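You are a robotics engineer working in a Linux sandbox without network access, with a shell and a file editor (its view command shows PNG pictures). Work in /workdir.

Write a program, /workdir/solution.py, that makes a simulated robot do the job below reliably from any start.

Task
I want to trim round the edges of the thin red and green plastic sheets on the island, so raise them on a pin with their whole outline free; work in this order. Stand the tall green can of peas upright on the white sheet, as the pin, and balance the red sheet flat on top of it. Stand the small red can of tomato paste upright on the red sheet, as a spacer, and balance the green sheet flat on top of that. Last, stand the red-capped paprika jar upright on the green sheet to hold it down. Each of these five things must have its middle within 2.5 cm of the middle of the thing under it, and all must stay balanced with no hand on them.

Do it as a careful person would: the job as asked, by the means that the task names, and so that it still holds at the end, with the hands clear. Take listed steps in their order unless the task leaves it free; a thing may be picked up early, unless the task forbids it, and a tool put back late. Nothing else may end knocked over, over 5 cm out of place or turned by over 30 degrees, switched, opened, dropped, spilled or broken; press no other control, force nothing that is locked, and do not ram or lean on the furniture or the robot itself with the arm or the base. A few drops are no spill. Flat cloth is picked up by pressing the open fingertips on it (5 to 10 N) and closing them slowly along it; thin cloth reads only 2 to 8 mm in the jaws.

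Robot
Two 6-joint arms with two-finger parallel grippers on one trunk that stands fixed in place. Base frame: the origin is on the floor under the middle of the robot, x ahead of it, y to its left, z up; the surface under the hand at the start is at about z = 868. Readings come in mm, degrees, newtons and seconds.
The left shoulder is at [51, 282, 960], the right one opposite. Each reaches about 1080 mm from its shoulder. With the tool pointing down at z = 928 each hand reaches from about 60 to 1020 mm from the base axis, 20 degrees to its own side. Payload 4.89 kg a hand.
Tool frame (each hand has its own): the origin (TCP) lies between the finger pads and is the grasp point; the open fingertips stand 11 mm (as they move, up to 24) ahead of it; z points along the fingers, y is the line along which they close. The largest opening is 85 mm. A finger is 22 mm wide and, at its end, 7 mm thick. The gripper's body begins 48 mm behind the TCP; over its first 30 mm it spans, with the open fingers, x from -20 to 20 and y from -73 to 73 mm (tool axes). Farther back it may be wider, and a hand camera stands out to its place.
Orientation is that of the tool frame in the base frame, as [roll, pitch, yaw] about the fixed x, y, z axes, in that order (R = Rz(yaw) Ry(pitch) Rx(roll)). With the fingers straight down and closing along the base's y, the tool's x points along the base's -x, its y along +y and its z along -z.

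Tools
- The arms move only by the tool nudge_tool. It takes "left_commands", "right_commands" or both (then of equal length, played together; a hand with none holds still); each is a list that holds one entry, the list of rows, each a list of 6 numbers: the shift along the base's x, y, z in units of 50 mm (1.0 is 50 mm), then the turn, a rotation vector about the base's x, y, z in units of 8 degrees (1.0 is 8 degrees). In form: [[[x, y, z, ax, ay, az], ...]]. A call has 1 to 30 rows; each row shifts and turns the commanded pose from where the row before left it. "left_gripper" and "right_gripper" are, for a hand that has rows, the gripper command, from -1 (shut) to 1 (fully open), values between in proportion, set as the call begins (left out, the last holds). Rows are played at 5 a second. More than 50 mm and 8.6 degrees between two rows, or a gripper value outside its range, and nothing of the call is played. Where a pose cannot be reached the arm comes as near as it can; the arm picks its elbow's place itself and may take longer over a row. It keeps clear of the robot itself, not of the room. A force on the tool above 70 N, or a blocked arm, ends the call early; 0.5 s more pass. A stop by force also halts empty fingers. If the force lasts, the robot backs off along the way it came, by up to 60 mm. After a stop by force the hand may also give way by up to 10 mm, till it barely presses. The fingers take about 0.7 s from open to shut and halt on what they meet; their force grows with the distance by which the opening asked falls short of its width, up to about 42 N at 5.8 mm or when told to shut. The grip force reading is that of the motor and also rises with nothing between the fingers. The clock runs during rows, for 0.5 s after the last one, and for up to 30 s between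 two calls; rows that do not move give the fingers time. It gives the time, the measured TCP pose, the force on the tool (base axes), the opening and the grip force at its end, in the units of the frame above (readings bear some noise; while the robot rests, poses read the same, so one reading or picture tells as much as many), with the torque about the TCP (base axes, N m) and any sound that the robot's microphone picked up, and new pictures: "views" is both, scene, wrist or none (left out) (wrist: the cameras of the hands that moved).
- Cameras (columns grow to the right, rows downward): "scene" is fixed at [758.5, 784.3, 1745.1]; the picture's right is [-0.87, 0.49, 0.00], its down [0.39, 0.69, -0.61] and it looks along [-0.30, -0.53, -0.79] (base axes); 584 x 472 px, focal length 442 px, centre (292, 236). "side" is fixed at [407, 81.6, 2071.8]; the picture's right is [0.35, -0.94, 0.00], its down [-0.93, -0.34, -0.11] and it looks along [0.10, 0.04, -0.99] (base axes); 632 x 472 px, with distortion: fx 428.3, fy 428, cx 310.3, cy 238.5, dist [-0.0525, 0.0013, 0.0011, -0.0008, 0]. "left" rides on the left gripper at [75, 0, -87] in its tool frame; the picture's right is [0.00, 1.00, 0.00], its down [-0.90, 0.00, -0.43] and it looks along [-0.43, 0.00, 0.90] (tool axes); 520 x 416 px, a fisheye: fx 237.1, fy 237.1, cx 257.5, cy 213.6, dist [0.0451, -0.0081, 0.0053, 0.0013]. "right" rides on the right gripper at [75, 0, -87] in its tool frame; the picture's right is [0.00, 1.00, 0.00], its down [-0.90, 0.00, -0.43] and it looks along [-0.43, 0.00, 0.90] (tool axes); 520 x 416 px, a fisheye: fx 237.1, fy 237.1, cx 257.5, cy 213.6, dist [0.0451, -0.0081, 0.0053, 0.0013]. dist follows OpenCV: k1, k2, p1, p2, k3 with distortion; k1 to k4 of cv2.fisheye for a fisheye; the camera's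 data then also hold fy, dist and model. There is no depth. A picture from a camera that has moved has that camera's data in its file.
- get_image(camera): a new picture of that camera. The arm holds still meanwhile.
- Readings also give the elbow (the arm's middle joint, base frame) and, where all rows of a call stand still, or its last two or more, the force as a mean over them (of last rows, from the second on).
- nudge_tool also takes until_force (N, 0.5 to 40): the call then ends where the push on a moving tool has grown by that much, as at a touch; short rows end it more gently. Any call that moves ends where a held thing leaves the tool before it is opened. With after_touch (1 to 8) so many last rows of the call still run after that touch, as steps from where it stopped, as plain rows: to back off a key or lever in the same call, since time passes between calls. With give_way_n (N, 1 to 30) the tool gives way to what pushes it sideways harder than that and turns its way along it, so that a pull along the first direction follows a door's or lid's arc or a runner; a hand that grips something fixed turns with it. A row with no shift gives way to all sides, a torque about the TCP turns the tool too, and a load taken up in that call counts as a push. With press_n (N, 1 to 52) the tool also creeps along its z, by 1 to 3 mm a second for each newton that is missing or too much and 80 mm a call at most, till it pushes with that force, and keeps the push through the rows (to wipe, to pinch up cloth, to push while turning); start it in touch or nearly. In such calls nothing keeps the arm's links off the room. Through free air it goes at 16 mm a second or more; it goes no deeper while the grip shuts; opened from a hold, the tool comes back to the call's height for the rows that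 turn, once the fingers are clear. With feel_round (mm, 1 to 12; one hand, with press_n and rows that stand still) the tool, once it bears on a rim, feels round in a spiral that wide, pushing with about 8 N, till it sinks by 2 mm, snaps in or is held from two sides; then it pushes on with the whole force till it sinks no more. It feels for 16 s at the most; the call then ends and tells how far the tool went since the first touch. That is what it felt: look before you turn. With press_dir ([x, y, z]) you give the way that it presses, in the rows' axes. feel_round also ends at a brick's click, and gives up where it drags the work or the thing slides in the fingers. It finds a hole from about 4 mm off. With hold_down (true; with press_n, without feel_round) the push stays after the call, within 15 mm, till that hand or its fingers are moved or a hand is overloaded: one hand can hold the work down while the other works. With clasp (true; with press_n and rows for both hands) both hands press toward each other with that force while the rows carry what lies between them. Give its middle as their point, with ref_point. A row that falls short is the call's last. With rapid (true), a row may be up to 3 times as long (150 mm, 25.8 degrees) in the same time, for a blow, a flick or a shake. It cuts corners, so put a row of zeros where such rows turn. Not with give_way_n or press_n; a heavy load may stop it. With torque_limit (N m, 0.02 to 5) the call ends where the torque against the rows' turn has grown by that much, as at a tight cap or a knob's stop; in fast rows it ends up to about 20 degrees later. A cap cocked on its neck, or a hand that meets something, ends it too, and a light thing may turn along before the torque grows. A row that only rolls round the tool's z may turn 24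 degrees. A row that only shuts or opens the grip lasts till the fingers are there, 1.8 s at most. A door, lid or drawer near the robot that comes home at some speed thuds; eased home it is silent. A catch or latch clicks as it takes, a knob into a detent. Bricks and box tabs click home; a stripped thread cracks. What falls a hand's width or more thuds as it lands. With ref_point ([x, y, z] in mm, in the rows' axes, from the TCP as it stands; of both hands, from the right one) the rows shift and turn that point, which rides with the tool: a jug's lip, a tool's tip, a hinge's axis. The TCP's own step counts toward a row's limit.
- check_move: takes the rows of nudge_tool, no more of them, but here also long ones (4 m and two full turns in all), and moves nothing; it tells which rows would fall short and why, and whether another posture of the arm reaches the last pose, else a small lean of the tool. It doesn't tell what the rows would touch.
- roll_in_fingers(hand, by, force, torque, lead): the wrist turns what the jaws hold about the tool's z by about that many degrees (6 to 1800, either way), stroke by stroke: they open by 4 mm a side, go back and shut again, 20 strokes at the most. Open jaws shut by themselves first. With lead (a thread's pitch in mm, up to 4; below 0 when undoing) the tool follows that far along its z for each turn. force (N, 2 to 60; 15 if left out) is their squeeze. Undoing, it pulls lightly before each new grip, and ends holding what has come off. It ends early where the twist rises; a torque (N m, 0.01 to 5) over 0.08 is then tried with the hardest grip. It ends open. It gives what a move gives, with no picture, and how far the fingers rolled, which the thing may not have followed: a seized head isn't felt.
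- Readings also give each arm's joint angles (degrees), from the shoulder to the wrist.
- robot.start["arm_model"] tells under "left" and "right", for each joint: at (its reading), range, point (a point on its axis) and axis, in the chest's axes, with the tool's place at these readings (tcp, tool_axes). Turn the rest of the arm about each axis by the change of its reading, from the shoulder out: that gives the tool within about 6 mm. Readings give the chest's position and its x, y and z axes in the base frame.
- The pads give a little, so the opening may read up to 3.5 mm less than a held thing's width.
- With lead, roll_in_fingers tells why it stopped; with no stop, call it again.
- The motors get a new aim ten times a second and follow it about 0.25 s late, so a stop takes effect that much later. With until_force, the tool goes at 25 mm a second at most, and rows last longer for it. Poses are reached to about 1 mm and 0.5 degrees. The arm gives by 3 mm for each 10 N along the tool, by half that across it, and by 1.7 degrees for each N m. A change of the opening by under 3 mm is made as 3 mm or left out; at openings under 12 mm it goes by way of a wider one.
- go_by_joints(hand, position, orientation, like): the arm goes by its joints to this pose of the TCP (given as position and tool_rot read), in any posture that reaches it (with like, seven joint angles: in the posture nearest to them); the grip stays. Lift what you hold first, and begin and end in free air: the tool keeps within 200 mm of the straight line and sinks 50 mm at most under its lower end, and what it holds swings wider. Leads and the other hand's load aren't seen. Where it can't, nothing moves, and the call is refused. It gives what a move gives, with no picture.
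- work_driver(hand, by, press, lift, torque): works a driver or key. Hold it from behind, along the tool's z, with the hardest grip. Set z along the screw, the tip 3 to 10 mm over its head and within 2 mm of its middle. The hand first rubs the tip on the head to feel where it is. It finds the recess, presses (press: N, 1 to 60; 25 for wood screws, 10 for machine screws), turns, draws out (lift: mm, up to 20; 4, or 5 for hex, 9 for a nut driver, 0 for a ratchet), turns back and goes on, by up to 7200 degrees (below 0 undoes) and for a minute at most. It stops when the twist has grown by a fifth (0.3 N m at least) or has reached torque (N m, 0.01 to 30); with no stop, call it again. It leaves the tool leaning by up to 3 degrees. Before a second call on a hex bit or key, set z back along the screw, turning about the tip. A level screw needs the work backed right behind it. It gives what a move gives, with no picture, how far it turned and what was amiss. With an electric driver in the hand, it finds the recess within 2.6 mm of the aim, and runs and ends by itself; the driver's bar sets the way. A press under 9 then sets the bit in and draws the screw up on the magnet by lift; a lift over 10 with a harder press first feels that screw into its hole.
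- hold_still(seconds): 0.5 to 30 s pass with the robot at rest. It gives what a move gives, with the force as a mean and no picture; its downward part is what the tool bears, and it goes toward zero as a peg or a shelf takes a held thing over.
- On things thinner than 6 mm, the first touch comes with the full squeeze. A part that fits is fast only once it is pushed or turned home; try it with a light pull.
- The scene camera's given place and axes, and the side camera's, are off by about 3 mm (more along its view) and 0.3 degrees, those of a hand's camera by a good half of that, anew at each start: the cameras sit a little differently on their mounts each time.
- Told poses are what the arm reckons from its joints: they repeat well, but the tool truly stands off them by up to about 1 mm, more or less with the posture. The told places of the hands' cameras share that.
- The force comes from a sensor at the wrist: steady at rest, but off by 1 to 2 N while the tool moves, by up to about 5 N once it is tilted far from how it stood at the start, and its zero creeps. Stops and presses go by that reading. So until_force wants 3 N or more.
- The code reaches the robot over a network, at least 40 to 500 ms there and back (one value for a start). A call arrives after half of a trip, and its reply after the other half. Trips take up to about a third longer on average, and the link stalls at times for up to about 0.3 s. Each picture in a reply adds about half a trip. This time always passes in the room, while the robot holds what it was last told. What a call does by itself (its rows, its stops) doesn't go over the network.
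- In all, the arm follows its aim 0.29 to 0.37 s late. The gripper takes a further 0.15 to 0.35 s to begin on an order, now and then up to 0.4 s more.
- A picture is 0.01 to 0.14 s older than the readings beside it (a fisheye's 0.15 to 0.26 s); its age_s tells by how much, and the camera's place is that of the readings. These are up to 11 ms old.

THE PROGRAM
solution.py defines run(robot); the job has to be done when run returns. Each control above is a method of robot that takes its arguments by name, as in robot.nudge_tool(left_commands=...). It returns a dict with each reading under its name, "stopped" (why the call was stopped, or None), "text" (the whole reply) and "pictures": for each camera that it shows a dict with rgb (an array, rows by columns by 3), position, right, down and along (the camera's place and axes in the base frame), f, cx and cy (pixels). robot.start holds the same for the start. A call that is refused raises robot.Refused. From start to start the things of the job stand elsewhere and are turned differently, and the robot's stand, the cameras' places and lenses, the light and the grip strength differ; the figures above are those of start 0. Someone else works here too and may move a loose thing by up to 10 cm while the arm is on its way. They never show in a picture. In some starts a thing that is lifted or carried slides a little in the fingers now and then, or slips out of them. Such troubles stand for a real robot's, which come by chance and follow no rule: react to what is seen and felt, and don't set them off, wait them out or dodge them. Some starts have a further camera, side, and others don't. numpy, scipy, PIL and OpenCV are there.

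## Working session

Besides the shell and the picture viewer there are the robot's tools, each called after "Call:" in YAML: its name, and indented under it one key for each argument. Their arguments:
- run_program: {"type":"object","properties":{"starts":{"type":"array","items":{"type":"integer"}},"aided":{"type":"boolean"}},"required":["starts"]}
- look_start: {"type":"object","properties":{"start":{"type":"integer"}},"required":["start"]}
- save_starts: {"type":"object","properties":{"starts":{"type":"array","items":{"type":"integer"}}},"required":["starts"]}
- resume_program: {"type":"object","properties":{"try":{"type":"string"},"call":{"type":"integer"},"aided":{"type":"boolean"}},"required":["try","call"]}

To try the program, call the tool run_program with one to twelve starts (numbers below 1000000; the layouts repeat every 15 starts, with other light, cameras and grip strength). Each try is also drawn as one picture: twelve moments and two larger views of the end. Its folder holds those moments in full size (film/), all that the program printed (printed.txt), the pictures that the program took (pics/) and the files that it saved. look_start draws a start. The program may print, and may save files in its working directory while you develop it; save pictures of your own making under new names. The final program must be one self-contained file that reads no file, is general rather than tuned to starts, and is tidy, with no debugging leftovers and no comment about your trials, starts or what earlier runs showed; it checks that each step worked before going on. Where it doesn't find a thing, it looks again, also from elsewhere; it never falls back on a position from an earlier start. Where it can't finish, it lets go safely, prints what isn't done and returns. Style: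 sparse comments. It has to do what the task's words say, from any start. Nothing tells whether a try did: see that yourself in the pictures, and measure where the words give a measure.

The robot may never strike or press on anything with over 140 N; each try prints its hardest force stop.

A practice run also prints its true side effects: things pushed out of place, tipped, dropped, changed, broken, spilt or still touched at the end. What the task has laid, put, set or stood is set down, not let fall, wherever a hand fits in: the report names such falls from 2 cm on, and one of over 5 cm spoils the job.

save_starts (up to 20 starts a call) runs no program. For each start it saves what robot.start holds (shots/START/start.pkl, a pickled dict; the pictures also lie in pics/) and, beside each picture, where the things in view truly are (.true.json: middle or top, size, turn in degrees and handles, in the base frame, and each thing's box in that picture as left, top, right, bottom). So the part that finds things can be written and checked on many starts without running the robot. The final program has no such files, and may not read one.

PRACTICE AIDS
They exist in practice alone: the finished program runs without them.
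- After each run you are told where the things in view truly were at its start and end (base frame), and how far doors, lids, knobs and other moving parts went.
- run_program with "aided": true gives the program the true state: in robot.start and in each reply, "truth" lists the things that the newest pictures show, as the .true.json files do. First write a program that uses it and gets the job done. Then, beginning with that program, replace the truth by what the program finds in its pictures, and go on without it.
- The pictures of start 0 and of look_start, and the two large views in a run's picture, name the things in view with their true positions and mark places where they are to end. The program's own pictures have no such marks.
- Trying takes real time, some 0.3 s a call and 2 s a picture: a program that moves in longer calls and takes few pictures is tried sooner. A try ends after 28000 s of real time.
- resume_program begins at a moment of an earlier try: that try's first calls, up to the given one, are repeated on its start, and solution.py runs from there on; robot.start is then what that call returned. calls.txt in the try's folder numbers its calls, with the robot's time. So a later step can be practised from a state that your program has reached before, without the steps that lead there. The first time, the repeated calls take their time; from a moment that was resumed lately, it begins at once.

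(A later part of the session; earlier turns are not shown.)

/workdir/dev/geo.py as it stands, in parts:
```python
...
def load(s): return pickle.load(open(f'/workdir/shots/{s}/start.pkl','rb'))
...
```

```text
truly, at the start (base frame, mm): tin middle [710.0, 271.0, 922.0], turned 0.0 degrees; pot stand middle [556.0, 98.0, 871.0], turned 78.0 degrees; pot stand middle [543.0, 354.0, 871.0], turned 0.0 degrees; tin middle [629.0, 576.0, 903.0], turned 15.0 degrees; pot stand middle [634.0, -108.0, 871.0], turned 0.0 degrees; spice jar middle [519.0, -479.0, 915.0], turned 11.0 degrees; walnut middle [817.0, 310.0, 886.0], turned 4.0 degrees; walnut middle [814.0, 362.0, 883.0], turned 12.0 degrees
truly, at the end (base frame, mm): tin middle [557.0, 98.0, 928.0], turned 0.0 degrees; pot stand middle [556.0, 98.0, 871.0], turned 78.0 degrees; pot stand middle [301.0, 367.0, 3.0], turned 143.0 degrees; tin middle [629.0, 576.0, 903.0], turned 15.0 degrees; pot stand middle [634.0, -108.0, 871.0], turned 0.0 degrees; spice jar middle [519.0, -479.0, 915.0], turned 11.0 degrees; walnut middle [817.0, 310.0, 886.0], turned 4.0 degrees
truly, parts that move: nut cracker lever turns from 0 (shut) to 62 (open) degrees: -0 at the start, -0 to -0 on the way, -0 at the end; citrus press ram slides from 0 (shut) to 72 (open) mm: -0 at the start, -0 to -0 on the way, -0 at the end; bowl cupboard left door turns from 0 (shut) to 105 (open) degrees: 0 at the start, 0 to 0 on the way, 0 at the end; tool chest top drawer slides from 0 (shut) to 224 (open) mm: 0 at the start, 0 to 0 on the way, 0 at the end
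edge 450.0
     survey white [556.0, 98.0, 871.0] 78.0 0 [868.0, 874.0]
touch left t 27.9 p [556.7, 98.0, 962.0] r [180.0, 0.0, 180.0] F [0.8, 0.3, -1.8] T [-0.08, 0.05, 0.0] w 72.0 37.1 stop stopped in row 6 (left hand): the force on the tool changed by as much as was asked; the commanded pose now lies on the row's line, as far along as the tool got
     placed peas peas [557.0, 98.0, 928.0] 0.0 0 [874.0, 982.0]
     placed peas white [556.0, 98.0, 871.0] 78.0 0 [868.0, 874.0]
pre right t 67.0 p [356.9, 254.8, 871.6] r [90.3, 0.0, 131.9] F [1.0, 0.4, 3.0] T [-0.28, 0.33, 0.04] w 43.2 0.0 stop None
EVENT red in dt 3.1 shift [-0.1 -0.8  1.1] hand [455.5 299.  885.5] now [537.0, 354.0, 886.0] 0.0 0 w 6.0 35.7 stopped in row 4 (right hand): the force on the tool passed 
     lost red red [537.0, 354.0, 886.0] 0.0 0 [883.0, 889.0]
     placed red red [471.0, 299.0, 873.0] 1.0 1 [868.0, 878.0]
     placed red peas [557.0, 98.0, 928.0] 0.0 0 [874.0, 982.0]
EVENT MOVED red [-170.   68. -870.] 143.0
pre right t 176.6 p [209.7, 205.8, 1036.4] r [90.1, 0.1, 132.0] F [0.8, 0.3, 3.3] T [-0.29, 0.34, 0.04] w 42.8 0.1 stop None
EVENT red over dt 10.0 shift [-265.4  163.3   31.6] hand [ 475.2   42.4 1004.8] now [301.0, 367.0, 3.0] 143.0 180 w 0.0 28.8 
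     lost red red [301.0, 367.0, 3.0] 143.0 180 [0.0, 6.0]
     placed red red [301.0, 367.0, 3.0] 143.0 180 [0.0, 6.0]
     placed red peas [557.0, 98.0, 928.0] 0.0 0 [874.0, 982.0]
EVENT LEANING red

start 4: the program ran to its end; ended at 126 s after 94 calls; force stops 0; side effects: tomato paste tin tipped; picture: runs/004_start4/film.png
truly, at the start (base frame, mm): tin middle [454.0, 255.0, 922.0], turned 147.0 degrees; pot stand middle [539.0, 80.0, 871.0], turned -13.0 degrees; pot stand middle [511.0, 429.0, 871.0], turned 0.0 degrees; tin middle [580.0, 569.0, 903.0], turned 49.0 degrees; pot stand middle [495.0, -155.0, 871.0], turned 0.0 degrees; spice jar middle [532.0, -497.0, 915.0], turned -40.0 degrees; orange half middle [769.0, 529.0, 889.0], turned 20.0 degrees; walnut middle [764.0, 327.0, 883.0], turned 12.0 degrees; walnut middle [767.0, 275.0, 886.0], turned 4.0 degrees; orange half middle [769.0, 611.0, 889.0], turned 48.0 degrees; walnut middle [810.0, 317.0, 886.0], turned 6.0 degrees; small tray middle [810.0, 570.0, 874.0], turned 0.0 degrees; nut dish middle [810.0, 296.0, 880.0], turned 0.0 degrees; ball of mince middle [794.0, -94.0, 895.0], turned -96.0 degrees; walnut middle [815.0, 267.0, 884.0], turned 4.0 degrees; orange half middle [851.0, 529.0, 889.0], turned 32.0 degrees
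truly, at the end (base frame, mm): tin middle [539.0, 79.0, 928.0], turned 155.0 degrees; pot stand middle [539.0, 80.0, 871.0], turned -13.0 degrees; pot stand middle [540.0, 79.0, 985.0], turned 0.0 degrees; tin middle [560.0, 363.0, 895.0], turned -3.0 degrees; pot stand middle [495.0, -155.0, 871.0], turned 0.0 degrees; spice jar middle [532.0, -497.0, 915.0], turned -40.0 degrees; walnut middle [764.0, 327.0, 883.0], turned 12.0 degrees; walnut middle [767.0, 275.0, 886.0], turned 4.0 degrees; walnut middle [810.0, 317.0, 886.0], turned 6.0 degrees; nut dish middle [810.0, 296.0, 880.0], turned 0.0 degrees; walnut middle [815.0, 267.0, 884.0], turned 4.0 degrees; orange half middle [769.0, 529.0, 889.0], turned 20.0 degrees; walnut middle [845.0, 308.0, 884.0], turned -12.0 degrees; walnut middle [853.0, 275.0, 886.0], turned 3.0 degrees; orange half middle [769.0, 611.0, 889.0], turned 48.0 degrees; small tray middle [810.0, 570.0, 874.0], turned 0.0 degrees
truly, parts that move: tool chest top drawer slides from 0 (shut) to 224 (open) mm: 0 at the start, 0 to 0 on the way, 0 at the end; bowl cupboard left door turns from 0 (shut) to 105 (open) degrees: 0 at the start, 0 to 0 on the way, 0 at the end
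edge 396.0
     survey white [539.0, 80.0, 871.0] -13.0 0 [868.0, 874.0]
touch left t 24.4 p [539.1, 79.2, 964.1] r [179.9, 0.1, -180.0] F [-0.2, -0.3, -1.2] T [0.06, -0.01, 0.01] w 72.1 23.9 stop stopped in row 6 (left hand): the force on the tool changed by as much as was asked; the commanded pose now lies on the row's line, as far along as the tool got
     placed peas peas [539.0, 79.0, 928.0] 155.0 0 [874.0, 982.0]
     placed peas white [539.0, 80.0, 871.0] -13.0 0 [868.0, 874.0]
pre right t 77.0 p [302.1, 255.0, 871.5] r [89.8, 0.3, 132.1] F [0.5, 0.4, -2.8] T [0.21, -0.25, -0.04] w 42.8 0.0 stop None
touch right t 95.5 p [457.6, 23.8, 984.3] r [89.8, 0.1, 132.1] F [1.0, -0.3, -2.9] T [0.19, -0.15, 0.06] w 6.0 25.7 stop stopped in row 8 (right hand): the force on the tool changed by as much as was asked; the commanded pose now lies on the row's line, as far along as the tool got
     placed red red [540.0, 79.0, 985.0] 0.0 0 [982.0, 988.0]
     placed red peas [539.0, 79.0, 928.0] 155.0 0 [874.0, 982.0]
EVENT tomato stage dt 4.2 shift [  7.9  10.4 -68.2] hand [552.2 352.9 978. ] now [560.0, 363.0, 895.0] -3.0 90 w 0.0 13.6 stopped in row 9 (left hand): the held thing left the tool; 
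     lost tomato tomato [560.0, 363.0, 895.0] -3.0 90 [857.0, 933.0]
EVENT FALLEN tomato

start 5: the program ran to its end; ended at 290 s after 205 calls; force stops 5, the hardest at 98 N; side effects: spare board tipped; spare board on the floor; spare board was dropped, not set down; picture: runs/004_start5/film.png
truly, at the start (base frame, mm): tin middle [685.0, 239.0, 922.0], turned 107.0 degrees; pot stand middle [561.0, -120.0, 871.0], turned 161.0 degrees; pot stand middle [510.0, 130.0, 871.0], turned 0.0 degrees; tin middle [445.0, 390.0, 903.0], turned 121.0 degrees; pot stand middle [559.0, -370.0, 871.0], turned 0.0 degrees; spice jar middle [495.0, -637.0, 915.0], turned 36.0 degrees; walnut middle [764.0, 141.0, 883.0], turned 12.0 degrees; walnut middle [767.0, 89.0, 886.0], turned 4.0 degrees; walnut middle [810.0, 131.0, 886.0], turned 6.0 degrees; nut dish middle [810.0, 110.0, 880.0], turned 0.0 degrees; walnut middle [815.0, 81.0, 884.0], turned 4.0 degrees; walnut middle [845.0, 122.0, 884.0], turned -12.0 degrees; ball of mince middle [794.0, -280.0, 895.0], turned -96.0 degrees; walnut middle [853.0, 89.0, 886.0], turned 3.0 degrees; orange half middle [769.0, 479.0, 889.0], turned 20.0 degrees; ball of mince middle [816.0, -333.0, 895.0], turned 82.0 degrees
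truly, at the end (base frame, mm): tin middle [561.0, -120.0, 928.0], turned 102.0 degrees; pot stand middle [561.0, -120.0, 871.0], turned 161.0 degrees; pot stand middle [561.0, -119.0, 985.0], turned -1.0 degrees; tin middle [561.0, -119.0, 1023.0], turned 120.0 degrees; pot stand middle [287.0, -327.0, 3.0], turned -175.0 degrees; spice jar middle [495.0, -637.0, 915.0], turned 36.0 degrees
truly, parts that move: citrus press ram slides from 0 (shut) to 72 (open) mm: -0 at the start, -0 to -0 on the way, -0 at the end; nut cracker lever turns from 0 (shut) to 62 (open) degrees: -0 at the start, -0 to -0 on the way, -0 at the end; bowl cupboard left door turns from 0 (shut) to 105 (open) degrees: 0 at the start, 0 to 0 on the way, 0 at the end; tool chest top drawer slides from 0 (shut) to 224 (open) mm: 0 at the start, 0 to 0 on the way, 0 at the end; bowl cupboard right door turns from 0 (shut) to 105 (open) degrees: 0 at the start, 0 to 0 on the way, 0 at the end
179.9, 0.0, 179.6] F [0.0, -0.1, -3.1] T [0.01, -0.03, 0.0] w 72.0 20.6 stop stopped in row 7 (left hand): the force on the tool changed by as much as was asked; the commanded pose now lies on the row's line, as far along as the tool got
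     placed peas peas [561.0, -120.0, 928.0] 102.0 0 [874.0, 982.0]
     placed peas white [561.0, -120.0, 871.0] 161.0 0 [868.0, 874.0]
pre right t 65.4 p [307.7, 30.6, 870.4] r [89.8, 0.1, 132.0] F [-2.7, -1.8, 0.1] T [0.04, 0.04, 0.02] w 42.4 0.1 stop None
EVENT red up dt 4.8 shift [ 0.2 -1.6  3.2] hand [ 423.3   75.2 1005.6] now [506.0, 128.0, 1007.0] -1.0 1 w 6.1 22.4 
touch right t 83.5 p [478.0, -171.8, 984.2] r [89.5, 0.1, 132.1] F [-2.9, -2.8, -0.7] T [0.03, 0.06, 0.05] w 6.1 22.5 stop stopped in row 8 (right hand): the force on the tool changed by as much as was asked; the commanded pose now lies on the row's line, as far along as the tool got
     placed red red [561.0, -119.0, 985.0] -1.0 0 [982.0, 988.0]
     placed red peas [561.0, -120.0, 928.0] 102.0 0 [874.0, 982.0]
touch left t 118.1 p [562.3, -118.2, 1038.4] r [180.0, 0.0, -179.9] F [0.4, 0.0, -1.6] T [0.0, 0.05, 0.01] w 53.5 22.1 stop stopped in row 6 (left hand): the force on the tool changed by as much as was asked; the commanded pose now lies on the row's line, as far along as the tool got
     placed tomato tomato [561.0, -119.0, 1023.0] 120.0 0 [988.0, 1058.0]
     placed tomato red [561.0, -119.0, 985.0] -1.0 0 [982.0, 988.0]
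pre left t 160.6 p [306.8, -270.9, 871.5] r [-90.0, 0.0, -132.0] F [3.7, -0.5, -0.4] T [-0.12, 0.0, -0.45] w 42.4 0.0 stop None
EVENT green in dt 3.0 shift [ 0.3 -0.1  1.3] hand [ 406.5 -314.9  885.5] now [488.0, -369.0, 886.0] 0.0 0 w 6.1 21.9 stopped in row 4 (left hand): the force on the tool passed i
     lost green green [488.0, -369.0, 886.0] 0.0 0 [883.0, 889.0]
     placed green green [422.0, -314.0, 873.0] -2.0 1 [868.0, 878.0]
     placed green tomato [561.0, -119.0, 1023.0] 120.0 0 [988.0, 1058.0]
EVENT MOVED green [-135.  -13. -870.] -175.0
pre left t 263.5 p [183.5, -191.6, 1031.4] r [-89.9, 0.3, -131.9] F [4.5, 0.0, -0.6] T [-0.13, 0.0, -0.56] w 42.8 0.1 stop None
EVENT green over dt 9.5 shift [-296.3 -127.4  -49.1] hand [ 479.8  -64.2 1080.5] now [287.0, -327.0, 3.0] -175.0 180 w 0.0 18.4 
     lost green green [287.0, -327.0, 3.0] -175.0 180 [0.0, 6.0]
     placed green green [287.0, -327.0, 3.0] -175.0 180 [0.0, 6.0]
     placed green tomato [561.0, -119.0, 1023.0] 120.0 0 [988.0, 1058.0]
EVENT LEANING green

start 6: the program crashed; ended at 267 s after 99 calls; force stops 1, the hardest at 70 N; side effects: spare board tipped; spare board on the floor; spare board was dropped, not set down; picture: runs/004_start6/film.png
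truly, at the start (base frame, mm): tin middle [710.0, 214.0, 922.0], turned 121.0 degrees; pot stand middle [592.0, 76.0, 871.0], turned 2.0 degrees; pot stand middle [583.0, 387.0, 871.0], turned 0.0 degrees; tin middle [543.0, 530.0, 903.0], turned -113.0 degrees; pot stand middle [609.0, -104.0, 871.0], turned 0.0 degrees; spice jar middle [500.0, -387.0, 915.0], turned 117.0 degrees; orange half middle [819.0, 529.0, 889.0], turned 20.0 degrees; orange half middle [819.0, 611.0, 889.0], turned 48.0 degrees; walnut middle [814.0, 350.0, 883.0], turned 12.0 degrees; small tray middle [860.0, 570.0, 874.0], turned 0.0 degrees; orange half middle [901.0, 529.0, 889.0], turned 32.0 degrees; walnut middle [817.0, 298.0, 886.0], turned 4.0 degrees; walnut middle [860.0, 340.0, 886.0], turned 6.0 degrees; orange half middle [901.0, 611.0, 889.0], turned 81.0 degrees; nut dish middle [860.0, 319.0, 880.0], turned 0.0 degrees; rolling pin middle [534.0, 830.0, 894.0], turned 90.0 degrees
truly, at the end (base frame, mm): tin middle [592.0, 75.0, 928.0], turned 121.0 degrees; pot stand middle [592.0, 76.0, 871.0], turned 1.0 degrees; pot stand middle [-1084.0, 724.0, 70.0], turned -24.0 degrees; tin middle [543.0, 530.0, 903.0], turned -113.0 degrees; pot stand middle [609.0, -104.0, 871.0], turned 0.0 degrees; spice jar middle [500.0, -387.0, 915.0], turned 117.0 degrees
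truly, parts that move: nut cracker lever turns from 0 (shut) to 62 (open) degrees: -0 at the start, -0 to -0 on the way, -0 at the end; tool chest top drawer slides from 0 (shut) to 224 (open) mm: 0 at the start, 0 to 0 on the way, 0 at the end
edge 448.0
     survey white [592.0, 76.0, 871.0] 2.0 0 [868.0, 874.0]
touch left t 26.8 p [592.1, 74.4, 962.4] r [-179.9, 0.0, -180.0] F [-0.7, -0.5, -2.3] T [0.01, -0.06, 0.0] w 73.5 31.0 stop stopped in row 6 (left hand): the force on the tool changed by as much as was asked; the commanded pose now lies on the row's line, as far along as the tool got
     placed peas peas [592.0, 75.0, 928.0] 121.0 0 [874.0, 982.0]
     placed peas white [592.0, 76.0, 871.0] 1.0 0 [868.0, 874.0]
pre right t 69.8 p [355.2, 288.1, 871.0] r [90.2, 0.1, 132.2] F [-0.6, 3.6, 2.4] T [-0.33, 0.24, -0.4] w 42.4 0.2 stop None
EVENT red in dt 3.7 shift [-1.3  0.7  1.3] hand [456.  332.1 886.5] now [538.0, 387.0, 888.0] 0.0 0 w 6.1 29.9 stopped in row 4 (right hand): the force on the tool passed 
     lost red red [538.0, 387.0, 888.0] 0.0 0 [884.0, 891.0]
     placed red red [473.0, 331.0, 873.0] 1.0 1 [868.0, 879.0]
     placed red peas [592.0, 75.0, 928.0] 121.0 0 [874.0, 982.0]
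EVENT MOVED red [-1557.   393.  -803.] -24.0
Traceback (most recent call last):
  File "solution.py", line 168, in run
    if not j.sheet('right','red','peas',edge): return
           ~~~~~~~^^^^^^^^^^^^^^^^^^^^^^^^^^^
  File "solution.py", line 135, in sheet
    s.st=s.r.nudge_tool(**{o+'_commands':[[[0]*6]*3+[[dx/k/50,0,0,0,0,-yaw/k/8]]*k]},press_n=10)
         ~~~~~~~~~~~~~~^^^^^^^^^^^^^^^^^^^^^^^^^^^^^^^^^^^^^^^^^^^^^^^^^^^^^^^^^^^^^^^^^^^^^^^^^
Refused: the rows must be a list of 1 to 30 entries

start 7: the program ran to its end; ended at 313 s after 206 calls; force stops 0; side effects: paprika spice tipped; paprika spice was dropped, not set down; spice jar was let fall 22 cm into its place; picture: runs/004_start7/film.png
truly, at the start (base frame, mm): tin middle [733.0, 383.0, 922.0], turned 3.0 degrees; pot stand middle [629.0, 158.0, 871.0], turned 19.0 degrees; pot stand middle [528.0, 425.0, 871.0], turned 0.0 degrees; tin middle [538.0, 580.0, 903.0], turned -156.0 degrees; pot stand middle [610.0, -151.0, 871.0], turned 0.0 degrees; spice jar middle [673.0, -344.0, 915.0], turned -124.0 degrees; rolling pin middle [534.0, 830.0, 894.0], turned 90.0 degrees; orange half middle [819.0, 529.0, 889.0], turned 20.0 degrees; orange half middle [819.0, 611.0, 889.0], turned 48.0 degrees; ball of mince middle [844.0, -83.0, 895.0], turned -96.0 degrees; small tray middle [860.0, 570.0, 874.0], turned 0.0 degrees
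truly, at the end (base frame, mm): tin middle [629.0, 159.0, 928.0], turned 0.0 degrees; pot stand middle [629.0, 158.0, 871.0], turned 19.0 degrees; pot stand middle [627.0, 162.0, 985.0], turned -2.0 degrees; tin middle [628.0, 161.0, 1023.0], turned -154.0 degrees; pot stand middle [587.0, 18.0, 875.0], turned -8.0 degrees; spice jar middle [587.0, -114.0, 892.0], turned -174.0 degrees
truly, parts that move: citrus press ram slides from 0 (shut) to 72 (open) mm: -0 at the start, -0 to -0 on the way, -0 at the end; nut cracker lever turns from 0 (shut) to 62 (open) degrees: -0 at the start, -0 to -0 on the way, -0 at the end; tool chest top drawer slides from 0 (shut) to 224 (open) mm: 0 at the start, 0 to 0 on the way, 0 at the end; tool chest third drawer slides from 0 (shut) to 224 (open) mm: 0 at the start, 0 to 0 on the way, 0 at the end
.7] r [89.7, 0.0, 132.1] F [0.3, -3.4, 4.4] T [-0.24, 0.27, 0.35] w 6.0 44.2 stop stopped in row 8 (right hand): the force on the tool changed by as much as was asked; the commanded pose now lies on the row's line, as far along as the tool got
     placed red red [628.0, 159.0, 985.0] 0.0 0 [982.0, 988.0]
     placed red peas [629.0, 159.0, 928.0] 0.0 0 [874.0, 982.0]
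EVENT tomato stage dt 5.8 shift [-25.3  70.6 -59.7] hand [627.3 329.2 977.6] now [602.0, 400.0, 903.0] -154.0 0 w 0.0 36.7 stopped in row 11 (left hand): the held thing left the tool;
     lost tomato tomato [602.0, 400.0, 903.0] -154.0 0 [868.0, 938.0]
touch left t 192.8 p [629.0, 159.0, 1038.1] r [-179.8, 0.1, -179.9] F [0.9, 0.5, -1.9] T [-0.07, 0.11, 0.01] w 52.4 44.4 stop stopped in row 6 (left hand): the force on the tool changed by as much as was asked; the commanded pose now lies on the row's line, as far along as the tool got
     placed tomato tomato [628.0, 159.0, 1023.0] -154.0 0 [988.0, 1058.0]
     placed tomato red [628.0, 159.0, 985.0] 0.0 0 [982.0, 988.0]
pre left t 237.1 p [363.0, -52.5, 871.4] r [-90.3, 0.3, -132.3] F [-0.5, 1.4, 0.4] T [0.0, 0.04, -0.15] w 42.8 0.1 stop None
EVENT green up dt 7.1 shift [0.1 0.4 4.4] hand [ 485.   -95.2 1081.3] now [566.0, -150.0, 1084.0] 0.0 1 w 6.0 44.6 
touch left t 260.1 p [546.4, 213.3, 1060.8] r [-89.9, 0.1, -132.1] F [0.1, 1.0, -0.6] T [0.0, 0.11, -0.21] w 6.0 43.8 stop stopped in row 8 (left hand): the force on the tool changed by as much as was asked; the commanded pose now lies on the row's line, as far along as the tool got
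     placed green green [628.0, 158.0, 1061.0] 0.0 0 [1058.0, 1064.0]
     placed green tomato [628.0, 159.0, 1023.0] -154.0 0 [988.0, 1058.0]
touch right t 300.5 p [626.9, 158.8, 1138.9] r [179.8, 0.0, 180.0] F [0.9, -0.3, 0.7] T [0.05, 0.14, -0.01] w 48.1 44.2 stop stopped in row 7 (right hand): the force on the tool changed by as much as was asked; the commanded pose now lies on the row's line, as far along as the tool got
     placed jar jar [628.0, 159.0, 1111.0] -124.0 0 [1064.0, 1159.0]
     placed jar green [628.0, 158.0, 1061.0] 0.0 0 [1058.0, 1064.0]
     end white [629.0, 158.0, 871.0] 19.0 0 [868.0, 874.0]
     end peas [629.0, 159.0, 928.0] 0.0 0 [874.0, 982.0]
     end red [627.0, 162.0, 985.0] -2.0 0 [982.0, 988.0]
     end tomato [628.0, 161.0, 1023.0] -154.0 0 [988.0, 1058.0]
     end green [587.0, 18.0, 875.0] -8.0 3 [868.0, 882.0]
     end jar [587.0, -114.0, 892.0] -174.0 90 [858.0, 926.0]

start 8: the program crashed; ended at 114 s after 83 calls; force stops 1, the hardest at 99 N; side effects: spare board on the floor; picture: runs/004_start8/film.png
truly, at the start (base frame, mm): tin middle [734.0, 212.0, 922.0], turned 60.0 degrees; pot stand middle [624.0, -34.0, 871.0], turned 56.0 degrees; pot stand middle [580.0, 432.0, 871.0], turned 0.0 degrees; tin middle [739.0, 534.0, 903.0], turned 119.0 degrees; pot stand middle [585.0, -252.0, 871.0], turned 0.0 degrees; spice jar middle [617.0, -371.0, 915.0], turned -14.0 degrees; ball of mince middle [894.0, -180.0, 895.0], turned -96.0 degrees
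truly, at the end (base frame, mm): tin middle [624.0, -34.0, 928.0], turned 52.0 degrees; pot stand middle [624.0, -34.0, 871.0], turned 56.0 degrees; pot stand middle [20.0, 590.0, 3.0], turned 131.0 degrees; tin middle [739.0, 534.0, 903.0], turned 119.0 degrees; pot stand middle [585.0, -252.0, 871.0], turned 0.0 degrees; spice jar middle [617.0, -371.0, 915.0], turned -14.0 degrees
truly, parts that move: nut cracker lever turns from 0 (shut) to 62 (open) degrees: -0 at the start, -0 to -0 on the way, -0 at the end; tool chest top drawer slides from 0 (shut) to 224 (open) mm: 0 at the start, 0 to 0 on the way, 0 at the end; bowl cupboard left door turns from 0 (shut) to 105 (open) degrees: 0 at the start, 0 to 0 on the way, 0 at the end
edge 502.0
     survey white [624.0, -34.0, 871.0] 56.0 0 [868.0, 874.0]
EVENT MOVED peas [-19.  43.   0.] 60.0
EVENT MOVED peas [-5. 11.  0.] 60.0
EVENT peas stage dt 4.8 shift [-0.2  0.5 -5.2] hand [ 624.1  -33.9 1015.2] now [624.0, -33.0, 976.0] 51.0 0 w 72.2 32.5 
touch left t 31.1 p [624.1, -34.8, 967.7] r [180.0, -0.2, -179.8] F [-0.3, 0.1, -2.4] T [0.02, -0.1, 0.02] w 72.2 32.7 stop stopped in row 6 (left hand): the force on the tool changed by as much as was asked; the commanded pose now lies on the row's line, as far along as the tool got
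     placed peas peas [624.0, -34.0, 928.0] 52.0 0 [874.0, 982.0]
     placed peas white [624.0, -34.0, 871.0] 56.0 0 [868.0, 874.0]
pre right t 69.4 p [408.1, 333.2, 870.8] r [90.1, 0.0, 132.2] F [0.7, 3.0, -0.9] T [0.08, -0.14, -0.27] w 42.5 0.0 stop None
EVENT red in dt 2.5 shift [-0.4  0.7  1.2] hand [504.6 378.1 886. ] now [587.0, 433.0, 886.0] 0.0 0 w 5.9 36.8 stopped in row 3 (right hand): the force on the tool passed 
     lost red red [587.0, 433.0, 886.0] 0.0 0 [882.0, 890.0]
     placed red red [521.0, 377.0, 872.0] 1.0 1 [868.0, 876.0]
     placed red peas [624.0, -34.0, 928.0] 52.0 0 [874.0, 982.0]
EVENT MOVED red [-501.  213. -869.] 131.0
Traceback (most recent call last):
  File "solution.py", line 168, in run
    if not j.sheet('right','red','peas',edge): return
           ~~~~~~~^^^^^^^^^^^^^^^^^^^^^^^^^^^
  File "solution.py", line 135, in sheet
    s.st=s.r.nudge_tool(**{o+'_commands':[[[0]*6]*3+[[dx/k/50,0,0,0,0,-yaw/k/8]]*k]},press_n=10)
         ~~~~~~~~~~~~~~^^^^^^^^^^^^^^^^^^^^^^^^^^^^^^^^^^^^^^^^^^^^^^^^^^^^^^^^^^^^^^^^^^^^^^^^^
Refused: the rows must be a list of 1 to 30 entries

start 9: the program crashed; ended at 302 s after 227 calls; force stops 3, the hardest at 70 N; side effects: spare board tipped; spare board on the floor; picture: runs/004_start9/film.png
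truly, at the start (base frame, mm): tin middle [588.0, 279.0, 922.0], turned -178.0 degrees; pot stand middle [545.0, 45.0, 871.0], turned 162.0 degrees; pot stand middle [567.0, 439.0, 871.0], turned 0.0 degrees; tin middle [707.0, 635.0, 903.0], turned -150.0 degrees; pot stand middle [587.0, -141.0, 871.0], turned 0.0 degrees; spice jar middle [831.0, -352.0, 915.0], turned 130.0 degrees; orange half middle [819.0, 529.0, 889.0], turned 20.0 degrees; orange half middle [819.0, 611.0, 889.0], turned 48.0 degrees; ball of mince middle [844.0, -91.0, 895.0], turned -96.0 degrees; rolling pin middle [534.0, 830.0, 894.0], turned 90.0 degrees; walnut middle [814.0, 330.0, 883.0], turned 12.0 degrees
truly, at the end (base frame, mm): tin middle [548.0, 47.0, 928.0], turned -179.0 degrees; pot stand middle [550.0, 47.0, 871.0], turned 162.0 degrees; pot stand middle [548.0, 47.0, 985.0], turned -2.0 degrees; tin middle [547.0, 48.0, 1023.0], turned -151.0 degrees; pot stand middle [257.0, -242.0, 27.0], turned 93.0 degrees; spice jar middle [831.0, -352.0, 915.0], turned 130.0 degrees
truly, parts that move: tool chest top drawer slides from 0 (shut) to 224 (open) mm: 0 at the start, 0 to 0 on the way, 0 at the end; bowl cupboard left door turns from 0 (shut) to 105 (open) degrees: 0 at the start, 0 to 0 on the way, 0 at the end
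, 878.0]
     placed red peas [544.0, 45.0, 928.0] -178.0 0 [874.0, 982.0]
EVENT MOVED red [ 2. 11. -2.] -3.0
pre right t 171.7 p [356.6, 251.1, 871.1] r [89.9, 0.4, 132.0] F [-3.6, 6.4, -1.4] T [0.08, -0.15, -1.04] w 42.9 0.2 stop None
touch right t 189.3 p [461.0, -7.9, 984.9] r [89.6, 0.0, 131.9] F [-3.8, 6.7, -0.5] T [0.01, -0.12, -1.09] w 6.1 25.0 stop stopped in row 8 (right hand): the force on the tool changed by as much as was asked; the commanded pose now lies on the row's line, as far along as the tool got
     placed red red [544.0, 46.0, 985.0] -1.0 0 [982.0, 988.0]
     placed red peas [544.0, 45.0, 928.0] -178.0 0 [874.0, 982.0]
touch left t 223.5 p [542.3, 45.1, 1038.1] r [179.5, 0.0, -179.9] F [0.0, 0.0, 0.2] T [0.01, 0.06, 0.01] w 53.1 25.4 stop stopped in row 6 (left hand): the force on the tool changed by as much as was asked; the commanded pose now lies on the row's line, as far along as the tool got
     placed tomato tomato [543.0, 46.0, 1023.0] -150.0 0 [988.0, 1058.0]
     placed tomato red [544.0, 46.0, 985.0] -1.0 0 [982.0, 988.0]
pre left t 263.9 p [358.6, -42.4, 870.8] r [-89.9, 0.0, -132.0] F [3.8, -1.8, 3.4] T [0.21, 0.51, -0.05] w 42.4 0.1 stop None
EVENT green in dt 2.7 shift [ 0.2 -0.8  0.4] hand [455.8 -85.6 886. ] now [537.0, -141.0, 885.0] 0.0 1 w 6.1 25.2 stopped in row 4 (left hand): the force on the tool passed i
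     lost green green [537.0, -141.0, 885.0] 0.0 1 [880.0, 889.0]
     placed green green [469.0, -93.0, 872.0] -8.0 1 [868.0, 877.0]
     placed green tomato [547.0, 48.0, 1023.0] -151.0 0 [988.0, 1058.0]
EVENT MOVED green [-213. -149. -845.] 93.0
Traceback (most recent call last):
  File "solution.py", line 171, in run
    if not j.sheet('left','green','tomato',edge): return
           ~~~~~~~^^^^^^^^^^^^^^^^^^^^^^^^^^^^^^
  File "solution.py", line 135, in sheet
    s.st=s.r.nudge_tool(**{o+'_commands':[[[0]*6]*3+[[dx/k/50,0,0,0,0,-yaw/k/8]]*k]},press_n=10)
         ~~~~~~~~~~~~~~^^^^^^^^^^^^^^^^^^^^^^^^^^^^^^^^^^^^^^^^^^^^^^^^^^^^^^^^^^^^^^^^^^^^^^^^^
Refused: the rows must be a list of 1 to 30 entries

start 10: the program ran to its end; ended at 275 s after 162 calls; force stops 0; side effects: none; picture: runs/004_start10/film.png
truly, at the start (base frame, mm): tin middle [739.0, 262.0, 922.0], turned -42.0 degrees; pot stand middle [630.0, 70.0, 871.0], turned 2.0 degrees; pot stand middle [652.0, 408.0, 871.0], turned 0.0 degrees; tin middle [694.0, 612.0, 903.0], turned -39.0 degrees; pot stand middle [582.0, -121.0, 871.0], turned 0.0 degrees; spice jar middle [707.0, -349.0, 915.0], turned 117.0 degrees
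truly, at the end (base frame, mm): tin middle [629.0, 70.0, 928.0], turned -47.0 degrees; pot stand middle [630.0, 70.0, 871.0], turned 2.0 degrees; pot stand middle [630.0, 69.0, 985.0], turned 0.0 degrees; tin middle [629.0, 69.0, 1023.0], turned -38.0 degrees; pot stand middle [629.0, 69.0, 1061.0], turned 1.0 degrees; spice jar middle [629.0, 70.0, 1111.0], turned 116.0 degrees
truly, parts that move: nut cracker lever turns from 0 (shut) to 62 (open) degrees: -0 at the start, -0 to -0 on the way, -0 at the end; tool chest top drawer slides from 0 (shut) to 224 (open) mm: 0 at the start, 0 to 0 on the way, 0 at the end
, 70.0, 928.0] -47.0 0 [874.0, 982.0]
     placed peas white [630.0, 70.0, 871.0] 2.0 0 [868.0, 874.0]
pre right t 82.4 p [407.3, 308.9, 870.6] r [90.3, -0.1, 131.9] F [0.4, -1.8, 4.1] T [-0.26, 0.52, 0.25] w 43.2 0.0 stop None
touch right t 107.0 p [548.1, 14.3, 985.3] r [89.8, 0.1, 132.0] F [0.9, -1.9, 4.7] T [-0.33, 0.54, 0.32] w 6.0 37.5 stop stopped in row 7 (right hand): the force on the tool changed by as much as was asked; the commanded pose now lies on the row's line, as far along as the tool got
     placed red red [630.0, 69.0, 985.0] 0.0 0 [982.0, 988.0]
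     placed red peas [629.0, 70.0, 928.0] -47.0 0 [874.0, 982.0]
touch left t 149.1 p [629.4, 68.2, 1038.8] r [179.9, 0.2, -179.9] F [0.1, 0.3, -1.4] T [-0.05, 0.01, 0.0] w 54.1 38.4 stop stopped in row 5 (left hand): the force on the tool changed by as much as was asked; the commanded pose now lies on the row's line, as far along as the tool got
     placed tomato tomato [629.0, 69.0, 1023.0] -38.0 0 [988.0, 1058.0]
     placed tomato red [630.0, 69.0, 985.0] 0.0 0 [982.0, 988.0]
pre left t 197.5 p [410.3, -22.9, 871.3] r [-89.8, 0.2, -132.1] F [-1.4, -2.8, 3.7] T [0.31, 0.42, 0.47] w 42.3 0.0 stop None
EVENT green up dt 7.4 shift [ 0.  -0.6  4. ] hand [ 528.6  -64.9 1081.5] now [611.0, -119.0, 1084.0] 1.0 1 w 6.0 38.0 
touch left t 220.2 p [547.1, 123.1, 1061.1] r [-89.8, 0.0, -132.2] F [-1.6, -2.8, 3.6] T [0.32, 0.39, 0.48] w 6.0 38.3 stop stopped in row 6 (left hand): the force on the tool changed by as much as was asked; the commanded pose now lies on the row's line, as far along as the tool got
     placed green green [629.0, 69.0, 1061.0] 1.0 0 [1058.0, 1064.0]
     placed green tomato [629.0, 69.0, 1023.0] -38.0 0 [988.0, 1058.0]
touch right t 262.1 p [629.0, 69.8, 1139.1] r [179.6, 0.2, 179.6] F [0.4, -0.1, 0.3] T [0.04, -0.02, 0.0] w 47.1 38.3 stop stopped in row 7 (right hand): the force on the tool changed by as much as was asked; the commanded pose now lies on the row's line, as far along as the tool got
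     placed jar jar [629.0, 70.0, 1111.0] 116.0 0 [1064.0, 1159.0]
     placed jar green [629.0, 69.0, 1061.0] 1.0 0 [1058.0, 1064.0]
     end white [630.0, 70.0, 871.0] 2.0 0 [868.0, 874.0]
     end peas [629.0, 70.0, 928.0] -47.0 0 [874.0, 982.0]
     end red [630.0, 69.0, 985.0] 0.0 0 [982.0, 988.0]
     end tomato [629.0, 69.0, 1023.0] -38.0 0 [988.0, 1058.0]
     end green [629.0, 69.0, 1061.0] 1.0 0 [1058.0, 1064.0]
     end jar [629.0, 70.0, 1111.0] 116.0 0 [1064.0, 1159.0]

start 13: the program ran to its end; ended at 309 s after 214 calls; force stops 1, the hardest at 70 N; side effects: green peas tin tipped; picture: runs/004_start13/film.png
truly, at the start (base frame, mm): tin middle [660.0, 150.0, 922.0], turned 0.0 degrees; pot stand middle [511.0, -195.0, 871.0], turned 149.0 degrees; pot stand middle [532.0, 273.0, 871.0], turned 0.0 degrees; tin middle [612.0, 598.0, 903.0], turned -130.0 degrees; pot stand middle [525.0, -428.0, 871.0], turned 0.0 degrees; spice jar middle [682.0, -364.0, 915.0], turned 96.0 degrees; walnut middle [764.0, 241.0, 883.0], turned 12.0 degrees; walnut middle [767.0, 189.0, 886.0], turned 4.0 degrees
truly, at the end (base frame, mm): tin middle [547.0, -68.0, 910.0], turned -24.0 degrees; pot stand middle [509.0, -200.0, 871.0], turned 151.0 degrees; pot stand middle [630.0, -74.0, 871.0], turned -24.0 degrees; tin middle [627.0, -75.0, 909.0], turned -136.0 degrees; pot stand middle [623.0, -74.0, 948.0], turned -2.0 degrees; spice jar middle [624.0, -75.0, 998.0], turned 98.0 degrees; blue dish cloth middle [549.0, -750.0, 869.0], its own corners [[499.0, -876.0, 869.0], [501.0, -875.0, 871.0], [483.0, -636.0, 871.0], [481.0, -636.0, 869.0]], 52% lying open
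truly, parts that move: nut cracker lever turns from 0 (shut) to 62 (open) degrees: -0 at the start, -0 to -0 on the way, -0 at the end; bowl cupboard left door turns from 0 (shut) to 105 (open) degrees: 0 at the start, 0 to 0 on the way, 0 at the end; tool chest top drawer slides from 0 (shut) to 224 (open) mm: 0 at the start, 0 to 0 on the way, 0 at the end; linen chest top drawer slides from 0 (shut) to 224 (open) mm: -0 at the start, -0 to -0 on the way, -0 at the end; bowl cupboard right door turns from 0 (shut) to 105 (open) degrees: 0 at the start, 0 to 0 on the way, 0 at the end
-3.0
pre right t 130.1 p [299.0, 129.0, 870.7] r [89.9, 0.1, 132.2] F [4.5, 1.2, -1.8] T [0.22, -0.2, 0.28] w 42.8 0.1 stop None
touch right t 151.0 p [430.1, -250.8, 984.8] r [89.8, 0.1, 132.0] F [4.2, 1.1, -0.5] T [0.31, -0.25, 0.16] w 6.0 27.4 stop stopped in row 8 (right hand): the force on the tool changed by as much as was asked; the commanded pose now lies on the row's line, as far along as the tool got
     placed red red [512.0, -196.0, 985.0] 0.0 0 [982.0, 988.0]
     placed red peas [512.0, -195.0, 928.0] 0.0 0 [874.0, 982.0]
EVENT MOVED tomato [-10. -58.   0.] -130.0
EVENT MOVED tomato [ -6. -31.   0.] -129.0
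touch left t 198.6 p [626.4, -90.6, 929.3] r [179.9, 0.1, 179.8] F [-0.3, 0.1, -1.8] T [-0.02, -0.06, 0.0] w 52.8 27.4 stop stopped in row 7 (left hand): the force on the tool changed by as much as was asked; the commanded pose now lies on the row's line, as far along as the tool got
     placed tomato tomato [627.0, -90.0, 912.0] -128.0 2 [876.0, 948.0]
     placed tomato red [627.0, -91.0, 874.0] -17.0 2 [868.0, 881.0]
pre left t 245.1 p [301.6, -329.4, 871.6] r [-89.8, 0.0, -132.3] F [1.8, -0.8, 4.1] T [0.42, 0.41, -0.08] w 42.4 0.1 stop None
touch left t 264.0 p [544.4, -22.1, 962.7] r [-89.2, -0.1, -132.4] F [2.4, -0.7, 5.0] T [0.43, 0.46, -0.22] w 6.0 26.7 stop stopped in row 3 (left hand): the force on the tool changed by as much as was asked; the commanded pose now lies on the row's line, as far along as the tool got
     placed green green [623.0, -74.0, 948.0] -2.0 1 [942.0, 954.0]
     placed green tomato [627.0, -75.0, 909.0] -136.0 0 [874.0, 944.0]
EVENT jar lift dt 1.6 shift [-0.6 -0.4 -4.7] hand [ 681.8 -364.1 1003.2] now [681.0, -364.0, 972.0] 98.0 1 w 47.2 27.2 
touch right t 298.5 p [623.8, -74.6, 1029.3] r [179.8, 0.0, 179.9] F [0.0, 0.4, 0.5] T [-0.05, 0.02, 0.01] w 47.2 27.2 stop stopped in row 7 (right hand): the force on the tool changed by as much as was asked; the commanded pose now lies on the row's line, as far along as the tool got
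     placed jar jar [624.0, -75.0, 998.0] 98.0 1 [950.0, 1046.0]
     placed jar green [623.0, -74.0, 948.0] -2.0 1 [942.0, 954.0]
     end white [509.0, -200.0, 871.0] 151.0 0 [868.0, 874.0]
     end peas [547.0, -68.0, 910.0] -24.0 90 [861.0, 959.0]
     end red [630.0, -74.0, 871.0] -24.0 0 [868.0, 874.0]
     end tomato [627.0, -75.0, 909.0] -136.0 0 [874.0, 944.0]
     end green [623.0, -74.0, 948.0] -2.0 1 [942.0, 954.0]
     end jar [624.0, -75.0, 998.0] 98.0 1 [950.0, 1046.0]
```

```bash
cd /workdir; for s in 1 5 7 9 10 13; do echo "== $s"; grep -E "EVENT|placed (red red|peas peas)" runs/004_start$s/printed.txt | cut -c1-170 | head -9; done; python3 - <<'EOF'
import cv2,numpy as np,glob
print(sorted(glob.glob('runs/004_start13/film/*'))[:14])
EOF
grep -n "joints" runs/004_start13/calls.txt | cut -c1-200; tail -9 runs/004_start7/calls.txt | cut -c1-220
```

```text
== 1
     placed peas peas [610.0, 112.0, 928.0] -88.0 0 [874.0, 982.0]
     placed red red [610.0, 113.0, 985.0] 0.0 0 [982.0, 988.0]
EVENT green in dt 2.7 shift [-0.2 -0.1  0. ] hand [455.5   1.1 886.6] now [538.0, -53.0, 886.0] 0.0 0 w 6.0 30.2 stopped in row 3 (left hand): the force on the tool passe
== 5
EVENT peas stage dt 5.6 shift [-0.4  0.1 -5.4] hand [ 561.8 -119.5 1015.5] now [561.0, -121.0, 975.0] 103.0 0 w 72.0 20.7 
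     placed peas peas [561.0, -120.0, 928.0] 102.0 0 [874.0, 982.0]
EVENT red up dt 4.8 shift [ 0.2 -1.6  3.2] hand [ 423.3   75.2 1005.6] now [506.0, 128.0, 1007.0] -1.0 1 w 6.1 22.4 
     placed red red [561.0, -119.0, 985.0] -1.0 0 [982.0, 988.0]
EVENT green in dt 3.0 shift [ 0.3 -0.1  1.3] hand [ 406.5 -314.9  885.5] now [488.0, -369.0, 886.0] 0.0 0 w 6.1 21.9 stopped in row 4 (left hand): the force on the tool p
EVENT MOVED green [-135.  -13. -870.] -175.0
EVENT green over dt 9.5 shift [-296.3 -127.4  -49.1] hand [ 479.8  -64.2 1080.5] now [287.0, -327.0, 3.0] -175.0 180 w 0.0 18.4 
EVENT LEANING green
== 7
EVENT peas stage dt 4.2 shift [ 32.1  76.5 -60.1] hand [ 680.5  269.6 1015.8] now [713.0, 346.0, 922.0] 0.0 0 w 40.5 1.7 stopped in row 6 (left hand): the held thing left
     placed peas peas [629.0, 159.0, 928.0] 0.0 0 [874.0, 982.0]
EVENT red up dt 6.4 shift [ 0.3 -0.1  3.3] hand [ 485.   344.5 1005. ] now [567.0, 399.0, 1006.0] 0.0 1 w 6.0 44.3 
     placed red red [628.0, 159.0, 985.0] 0.0 0 [982.0, 988.0]
EVENT tomato stage dt 5.8 shift [-25.3  70.6 -59.7] hand [627.3 329.2 977.6] now [602.0, 400.0, 903.0] -154.0 0 w 0.0 36.7 stopped in row 11 (left hand): the held thing l
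EVENT green up dt 7.1 shift [0.1 0.4 4.4] hand [ 485.   -95.2 1081.3] now [566.0, -150.0, 1084.0] 0.0 1 w 6.0 44.6 
== 9
     placed peas peas [544.0, 45.0, 928.0] -178.0 0 [874.0, 982.0]
EVENT red in dt 2.5 shift [ 0.8 -0.1  1.1] hand [456.5 383.7 885.9] now [539.0, 438.0, 886.0] 0.0 0 w 6.1 25.2 stopped in row 3 (right hand): the force on the tool passed
     placed red red [474.0, 382.0, 873.0] 1.0 1 [868.0, 877.0]
EVENT MOVED red [ 7. 12. -2.] -3.0
EVENT red in dt 2.7 shift [-0.5  0.1  0.1] hand [456.5 338.6 886.6] now [538.0, 394.0, 886.0] 0.0 0 w 6.1 25.5 stopped in row 4 (right hand): the force on the tool passed
     placed red red [473.0, 339.0, 873.0] 2.0 1 [868.0, 878.0]
EVENT MOVED red [ 2. 11. -2.] -3.0
     placed red red [544.0, 46.0, 985.0] -1.0 0 [982.0, 988.0]
EVENT green in dt 2.7 shift [ 0.2 -0.8  0.4] hand [455.8 -85.6 886. ] now [537.0, -141.0, 885.0] 0.0 1 w 6.1 25.2 stopped in row 4 (left hand): the force on the tool pass
== 10
     placed peas peas [629.0, 70.0, 928.0] -47.0 0 [874.0, 982.0]
     placed red red [630.0, 69.0, 985.0] 0.0 0 [982.0, 988.0]
EVENT green up dt 7.4 shift [ 0.  -0.6  4. ] hand [ 528.6  -64.9 1081.5] now [611.0, -119.0, 1084.0] 1.0 1 w 6.0 38.0 
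== 13
     placed peas peas [512.0, -195.0, 928.0] 0.0 0 [874.0, 982.0]
EVENT red in dt 3.5 shift [0.1 0.1 1. ] hand [406.3 218.3 885.5] now [488.0, 273.0, 885.0] 0.0 1 w 6.0 27.3 stopped in row 4 (right hand): the force on the tool passed 
     placed red red [422.0, 217.0, 872.0] 1.0 1 [868.0, 877.0]
EVENT MOVED red [ 3. 12. -1.] -3.0
     placed red red [512.0, -196.0, 985.0] 0.0 0 [982.0, 988.0]
EVENT MOVED tomato [-10. -58.   0.] -130.0
EVENT MOVED tomato [ -6. -31.   0.] -129.0
EVENT jar lift dt 1.6 shift [-0.6 -0.4 -4.7] hand [ 681.8 -364.1 1003.2] now [681.0, -364.0, 972.0] 98.0 1 w 47.2 27.2 
['runs/004_start13/film/00_0s.png', 'runs/004_start13/film/01_27s.png', 'runs/004_start13/film/02_47s.png', 'runs/004_start13/film/03_66s.png', 'runs/004_start13/film/04_84s.png', 'runs/004_start13/film/05_107s.png', 'runs/004_start13/film/06_136s.png', 'runs/004_start13/film/07_167s.png', 'runs/004_start13/film/08_204s.png', 'runs/004_start13/film/09_240s.png', 'runs/004_start13/film/10_285s.png', 'runs/004_start13/film/11_309s.png']
41:41 63.2 s go_by_joints
63:63 94.8 s go_by_joints
84:84 126.1 s go_by_joints
110:110 162.2 s go_by_joints
159:159 240.3 s go_by_joints
185:185 276.0 s go_by_joints
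198 305.0 s nudge_tool
199 305.3 s get_image
200 305.7 s get_image
201 307.0 s nudge_tool
202 311.4 s nudge_tool
203 311.7 s get_image
204 312.1 s get_image
205 312.6 s get_image
206 313.0 s get_image
```

```bash
cd /workdir; python3 - <<'EOF'
import pickle,cv2,numpy as np
d=pickle.load(open('runs/004_start13/data.pkl','rb'))
ims=[]
for tag,pics,known,st in d:
    if tag in('placed red','hover tomato'):
        print(tag,st['clock'],known['red']['centre'],known['peas']['centre'],st['right_position'],st['right_joint angles'],st['left_position'])
        if st['clock']>140 and 'scene' in pics and len(ims)<2: ims.append(pics['scene']['rgb'])
ims.append(cv2.resize(cv2.imread('runs/004_start13/film/07_167s.png')[...,::-1],(584,472)))
d=pickle.load(open('runs/004_start7/data.pkl','rb'))
for tag,pics,known,st in d[-2:]:
    print(tag,st['clock'],known['jar']['centre'],st['right_position'],st['right_joint angles'],st['left_position']); ims.append(pics['scene']['rgb'])
ims=ims[:1]+ims[2:]
cv2.imwrite('/tmp/o.png',np.vstack([np.hstack(ims[:2]),np.hstack(ims[2:4])])[...,::-1])
EOF
sed -n 105,112p runs/004_start13/calls.txt
```

```text
placed red 86.0 [422.0, 217.0, 872.0] [512.0, -195.0, 928.0] [339.3, 158.0, 885.6] [58.3, 30.2, 0.0, 120.4, 60.6, -106.3, -89.7] [521.8, -134.7, 1205.5]
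placed red 154.2 [512.0, -196.0, 985.0] [512.0, -195.0, 928.0] [420.4, -258.9, 985.0] [-48.1, -22.2, 0.0, 155.5, 41.5, 0.1, -91.8] [522.3, -135.0, 1205.2]
hover tomato 168.5 [627.0, -91.0, 874.0] [512.0, -196.0, 928.0] [449.6, -329.9, 1200.0] [-6.6, -14.8, 0.0, 94.4, 79.5, 89.9, -6.5] [592.9, 597.4, 1007.7]
hover tomato 173.6 [627.0, -91.0, 874.0] [512.0, -196.0, 928.0] [449.5, -329.9, 1200.0] [-6.6, -14.8, 0.0, 94.4, 79.5, 89.9, -6.5] [582.1, 540.0, 1008.6]
hover tomato 178.4 [627.0, -91.0, 874.0] [512.0, -196.0, 928.0] [449.5, -329.9, 1200.0] [-6.6, -14.8, 0.0, 94.4, 79.5, 89.9, -6.5] [575.6, 508.9, 1008.4]
placed jar 305.0 [628.0, 159.0, 1111.0] [622.8, 157.8, 1152.8] [36.1, 57.4, 0.0, 1.2, 59.2, 89.7, 36.1] [450.0, 329.9, 1200.3]
end 311.4 [587.0, -114.0, 892.0] [468.8, -479.5, 1200.4] [-27.5, -13.0, 0.0, 93.0, 79.9, 89.6, -27.5] [450.1, 330.0, 1200.2]
105 154.3 s get_image
106 154.6 s get_image
107 154.8 s get_image
108 156.6 s nudge_tool
109 158.4 s nudge_tool
110 162.2 s go_by_joints
111 166.7 s nudge_tool
112 168.5 s nudge_toolTraceback (most recent call last):
  File "<stdin>", line 13, in <module>
    return _nx.concatenate(arrs, 0, dtype=dtype, casting=casting)
           ~~~~~~~~~~~~~~~^^^^^^^^^^^^^^^^^^^^^^^^^^^^^^^^^^^^^^^
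ValueError: all the input array dimensions except for the concatenation axis must match exactly, but along dimension 1, the array at index 0 has size 1168 and the array at index 1 has size 584
```

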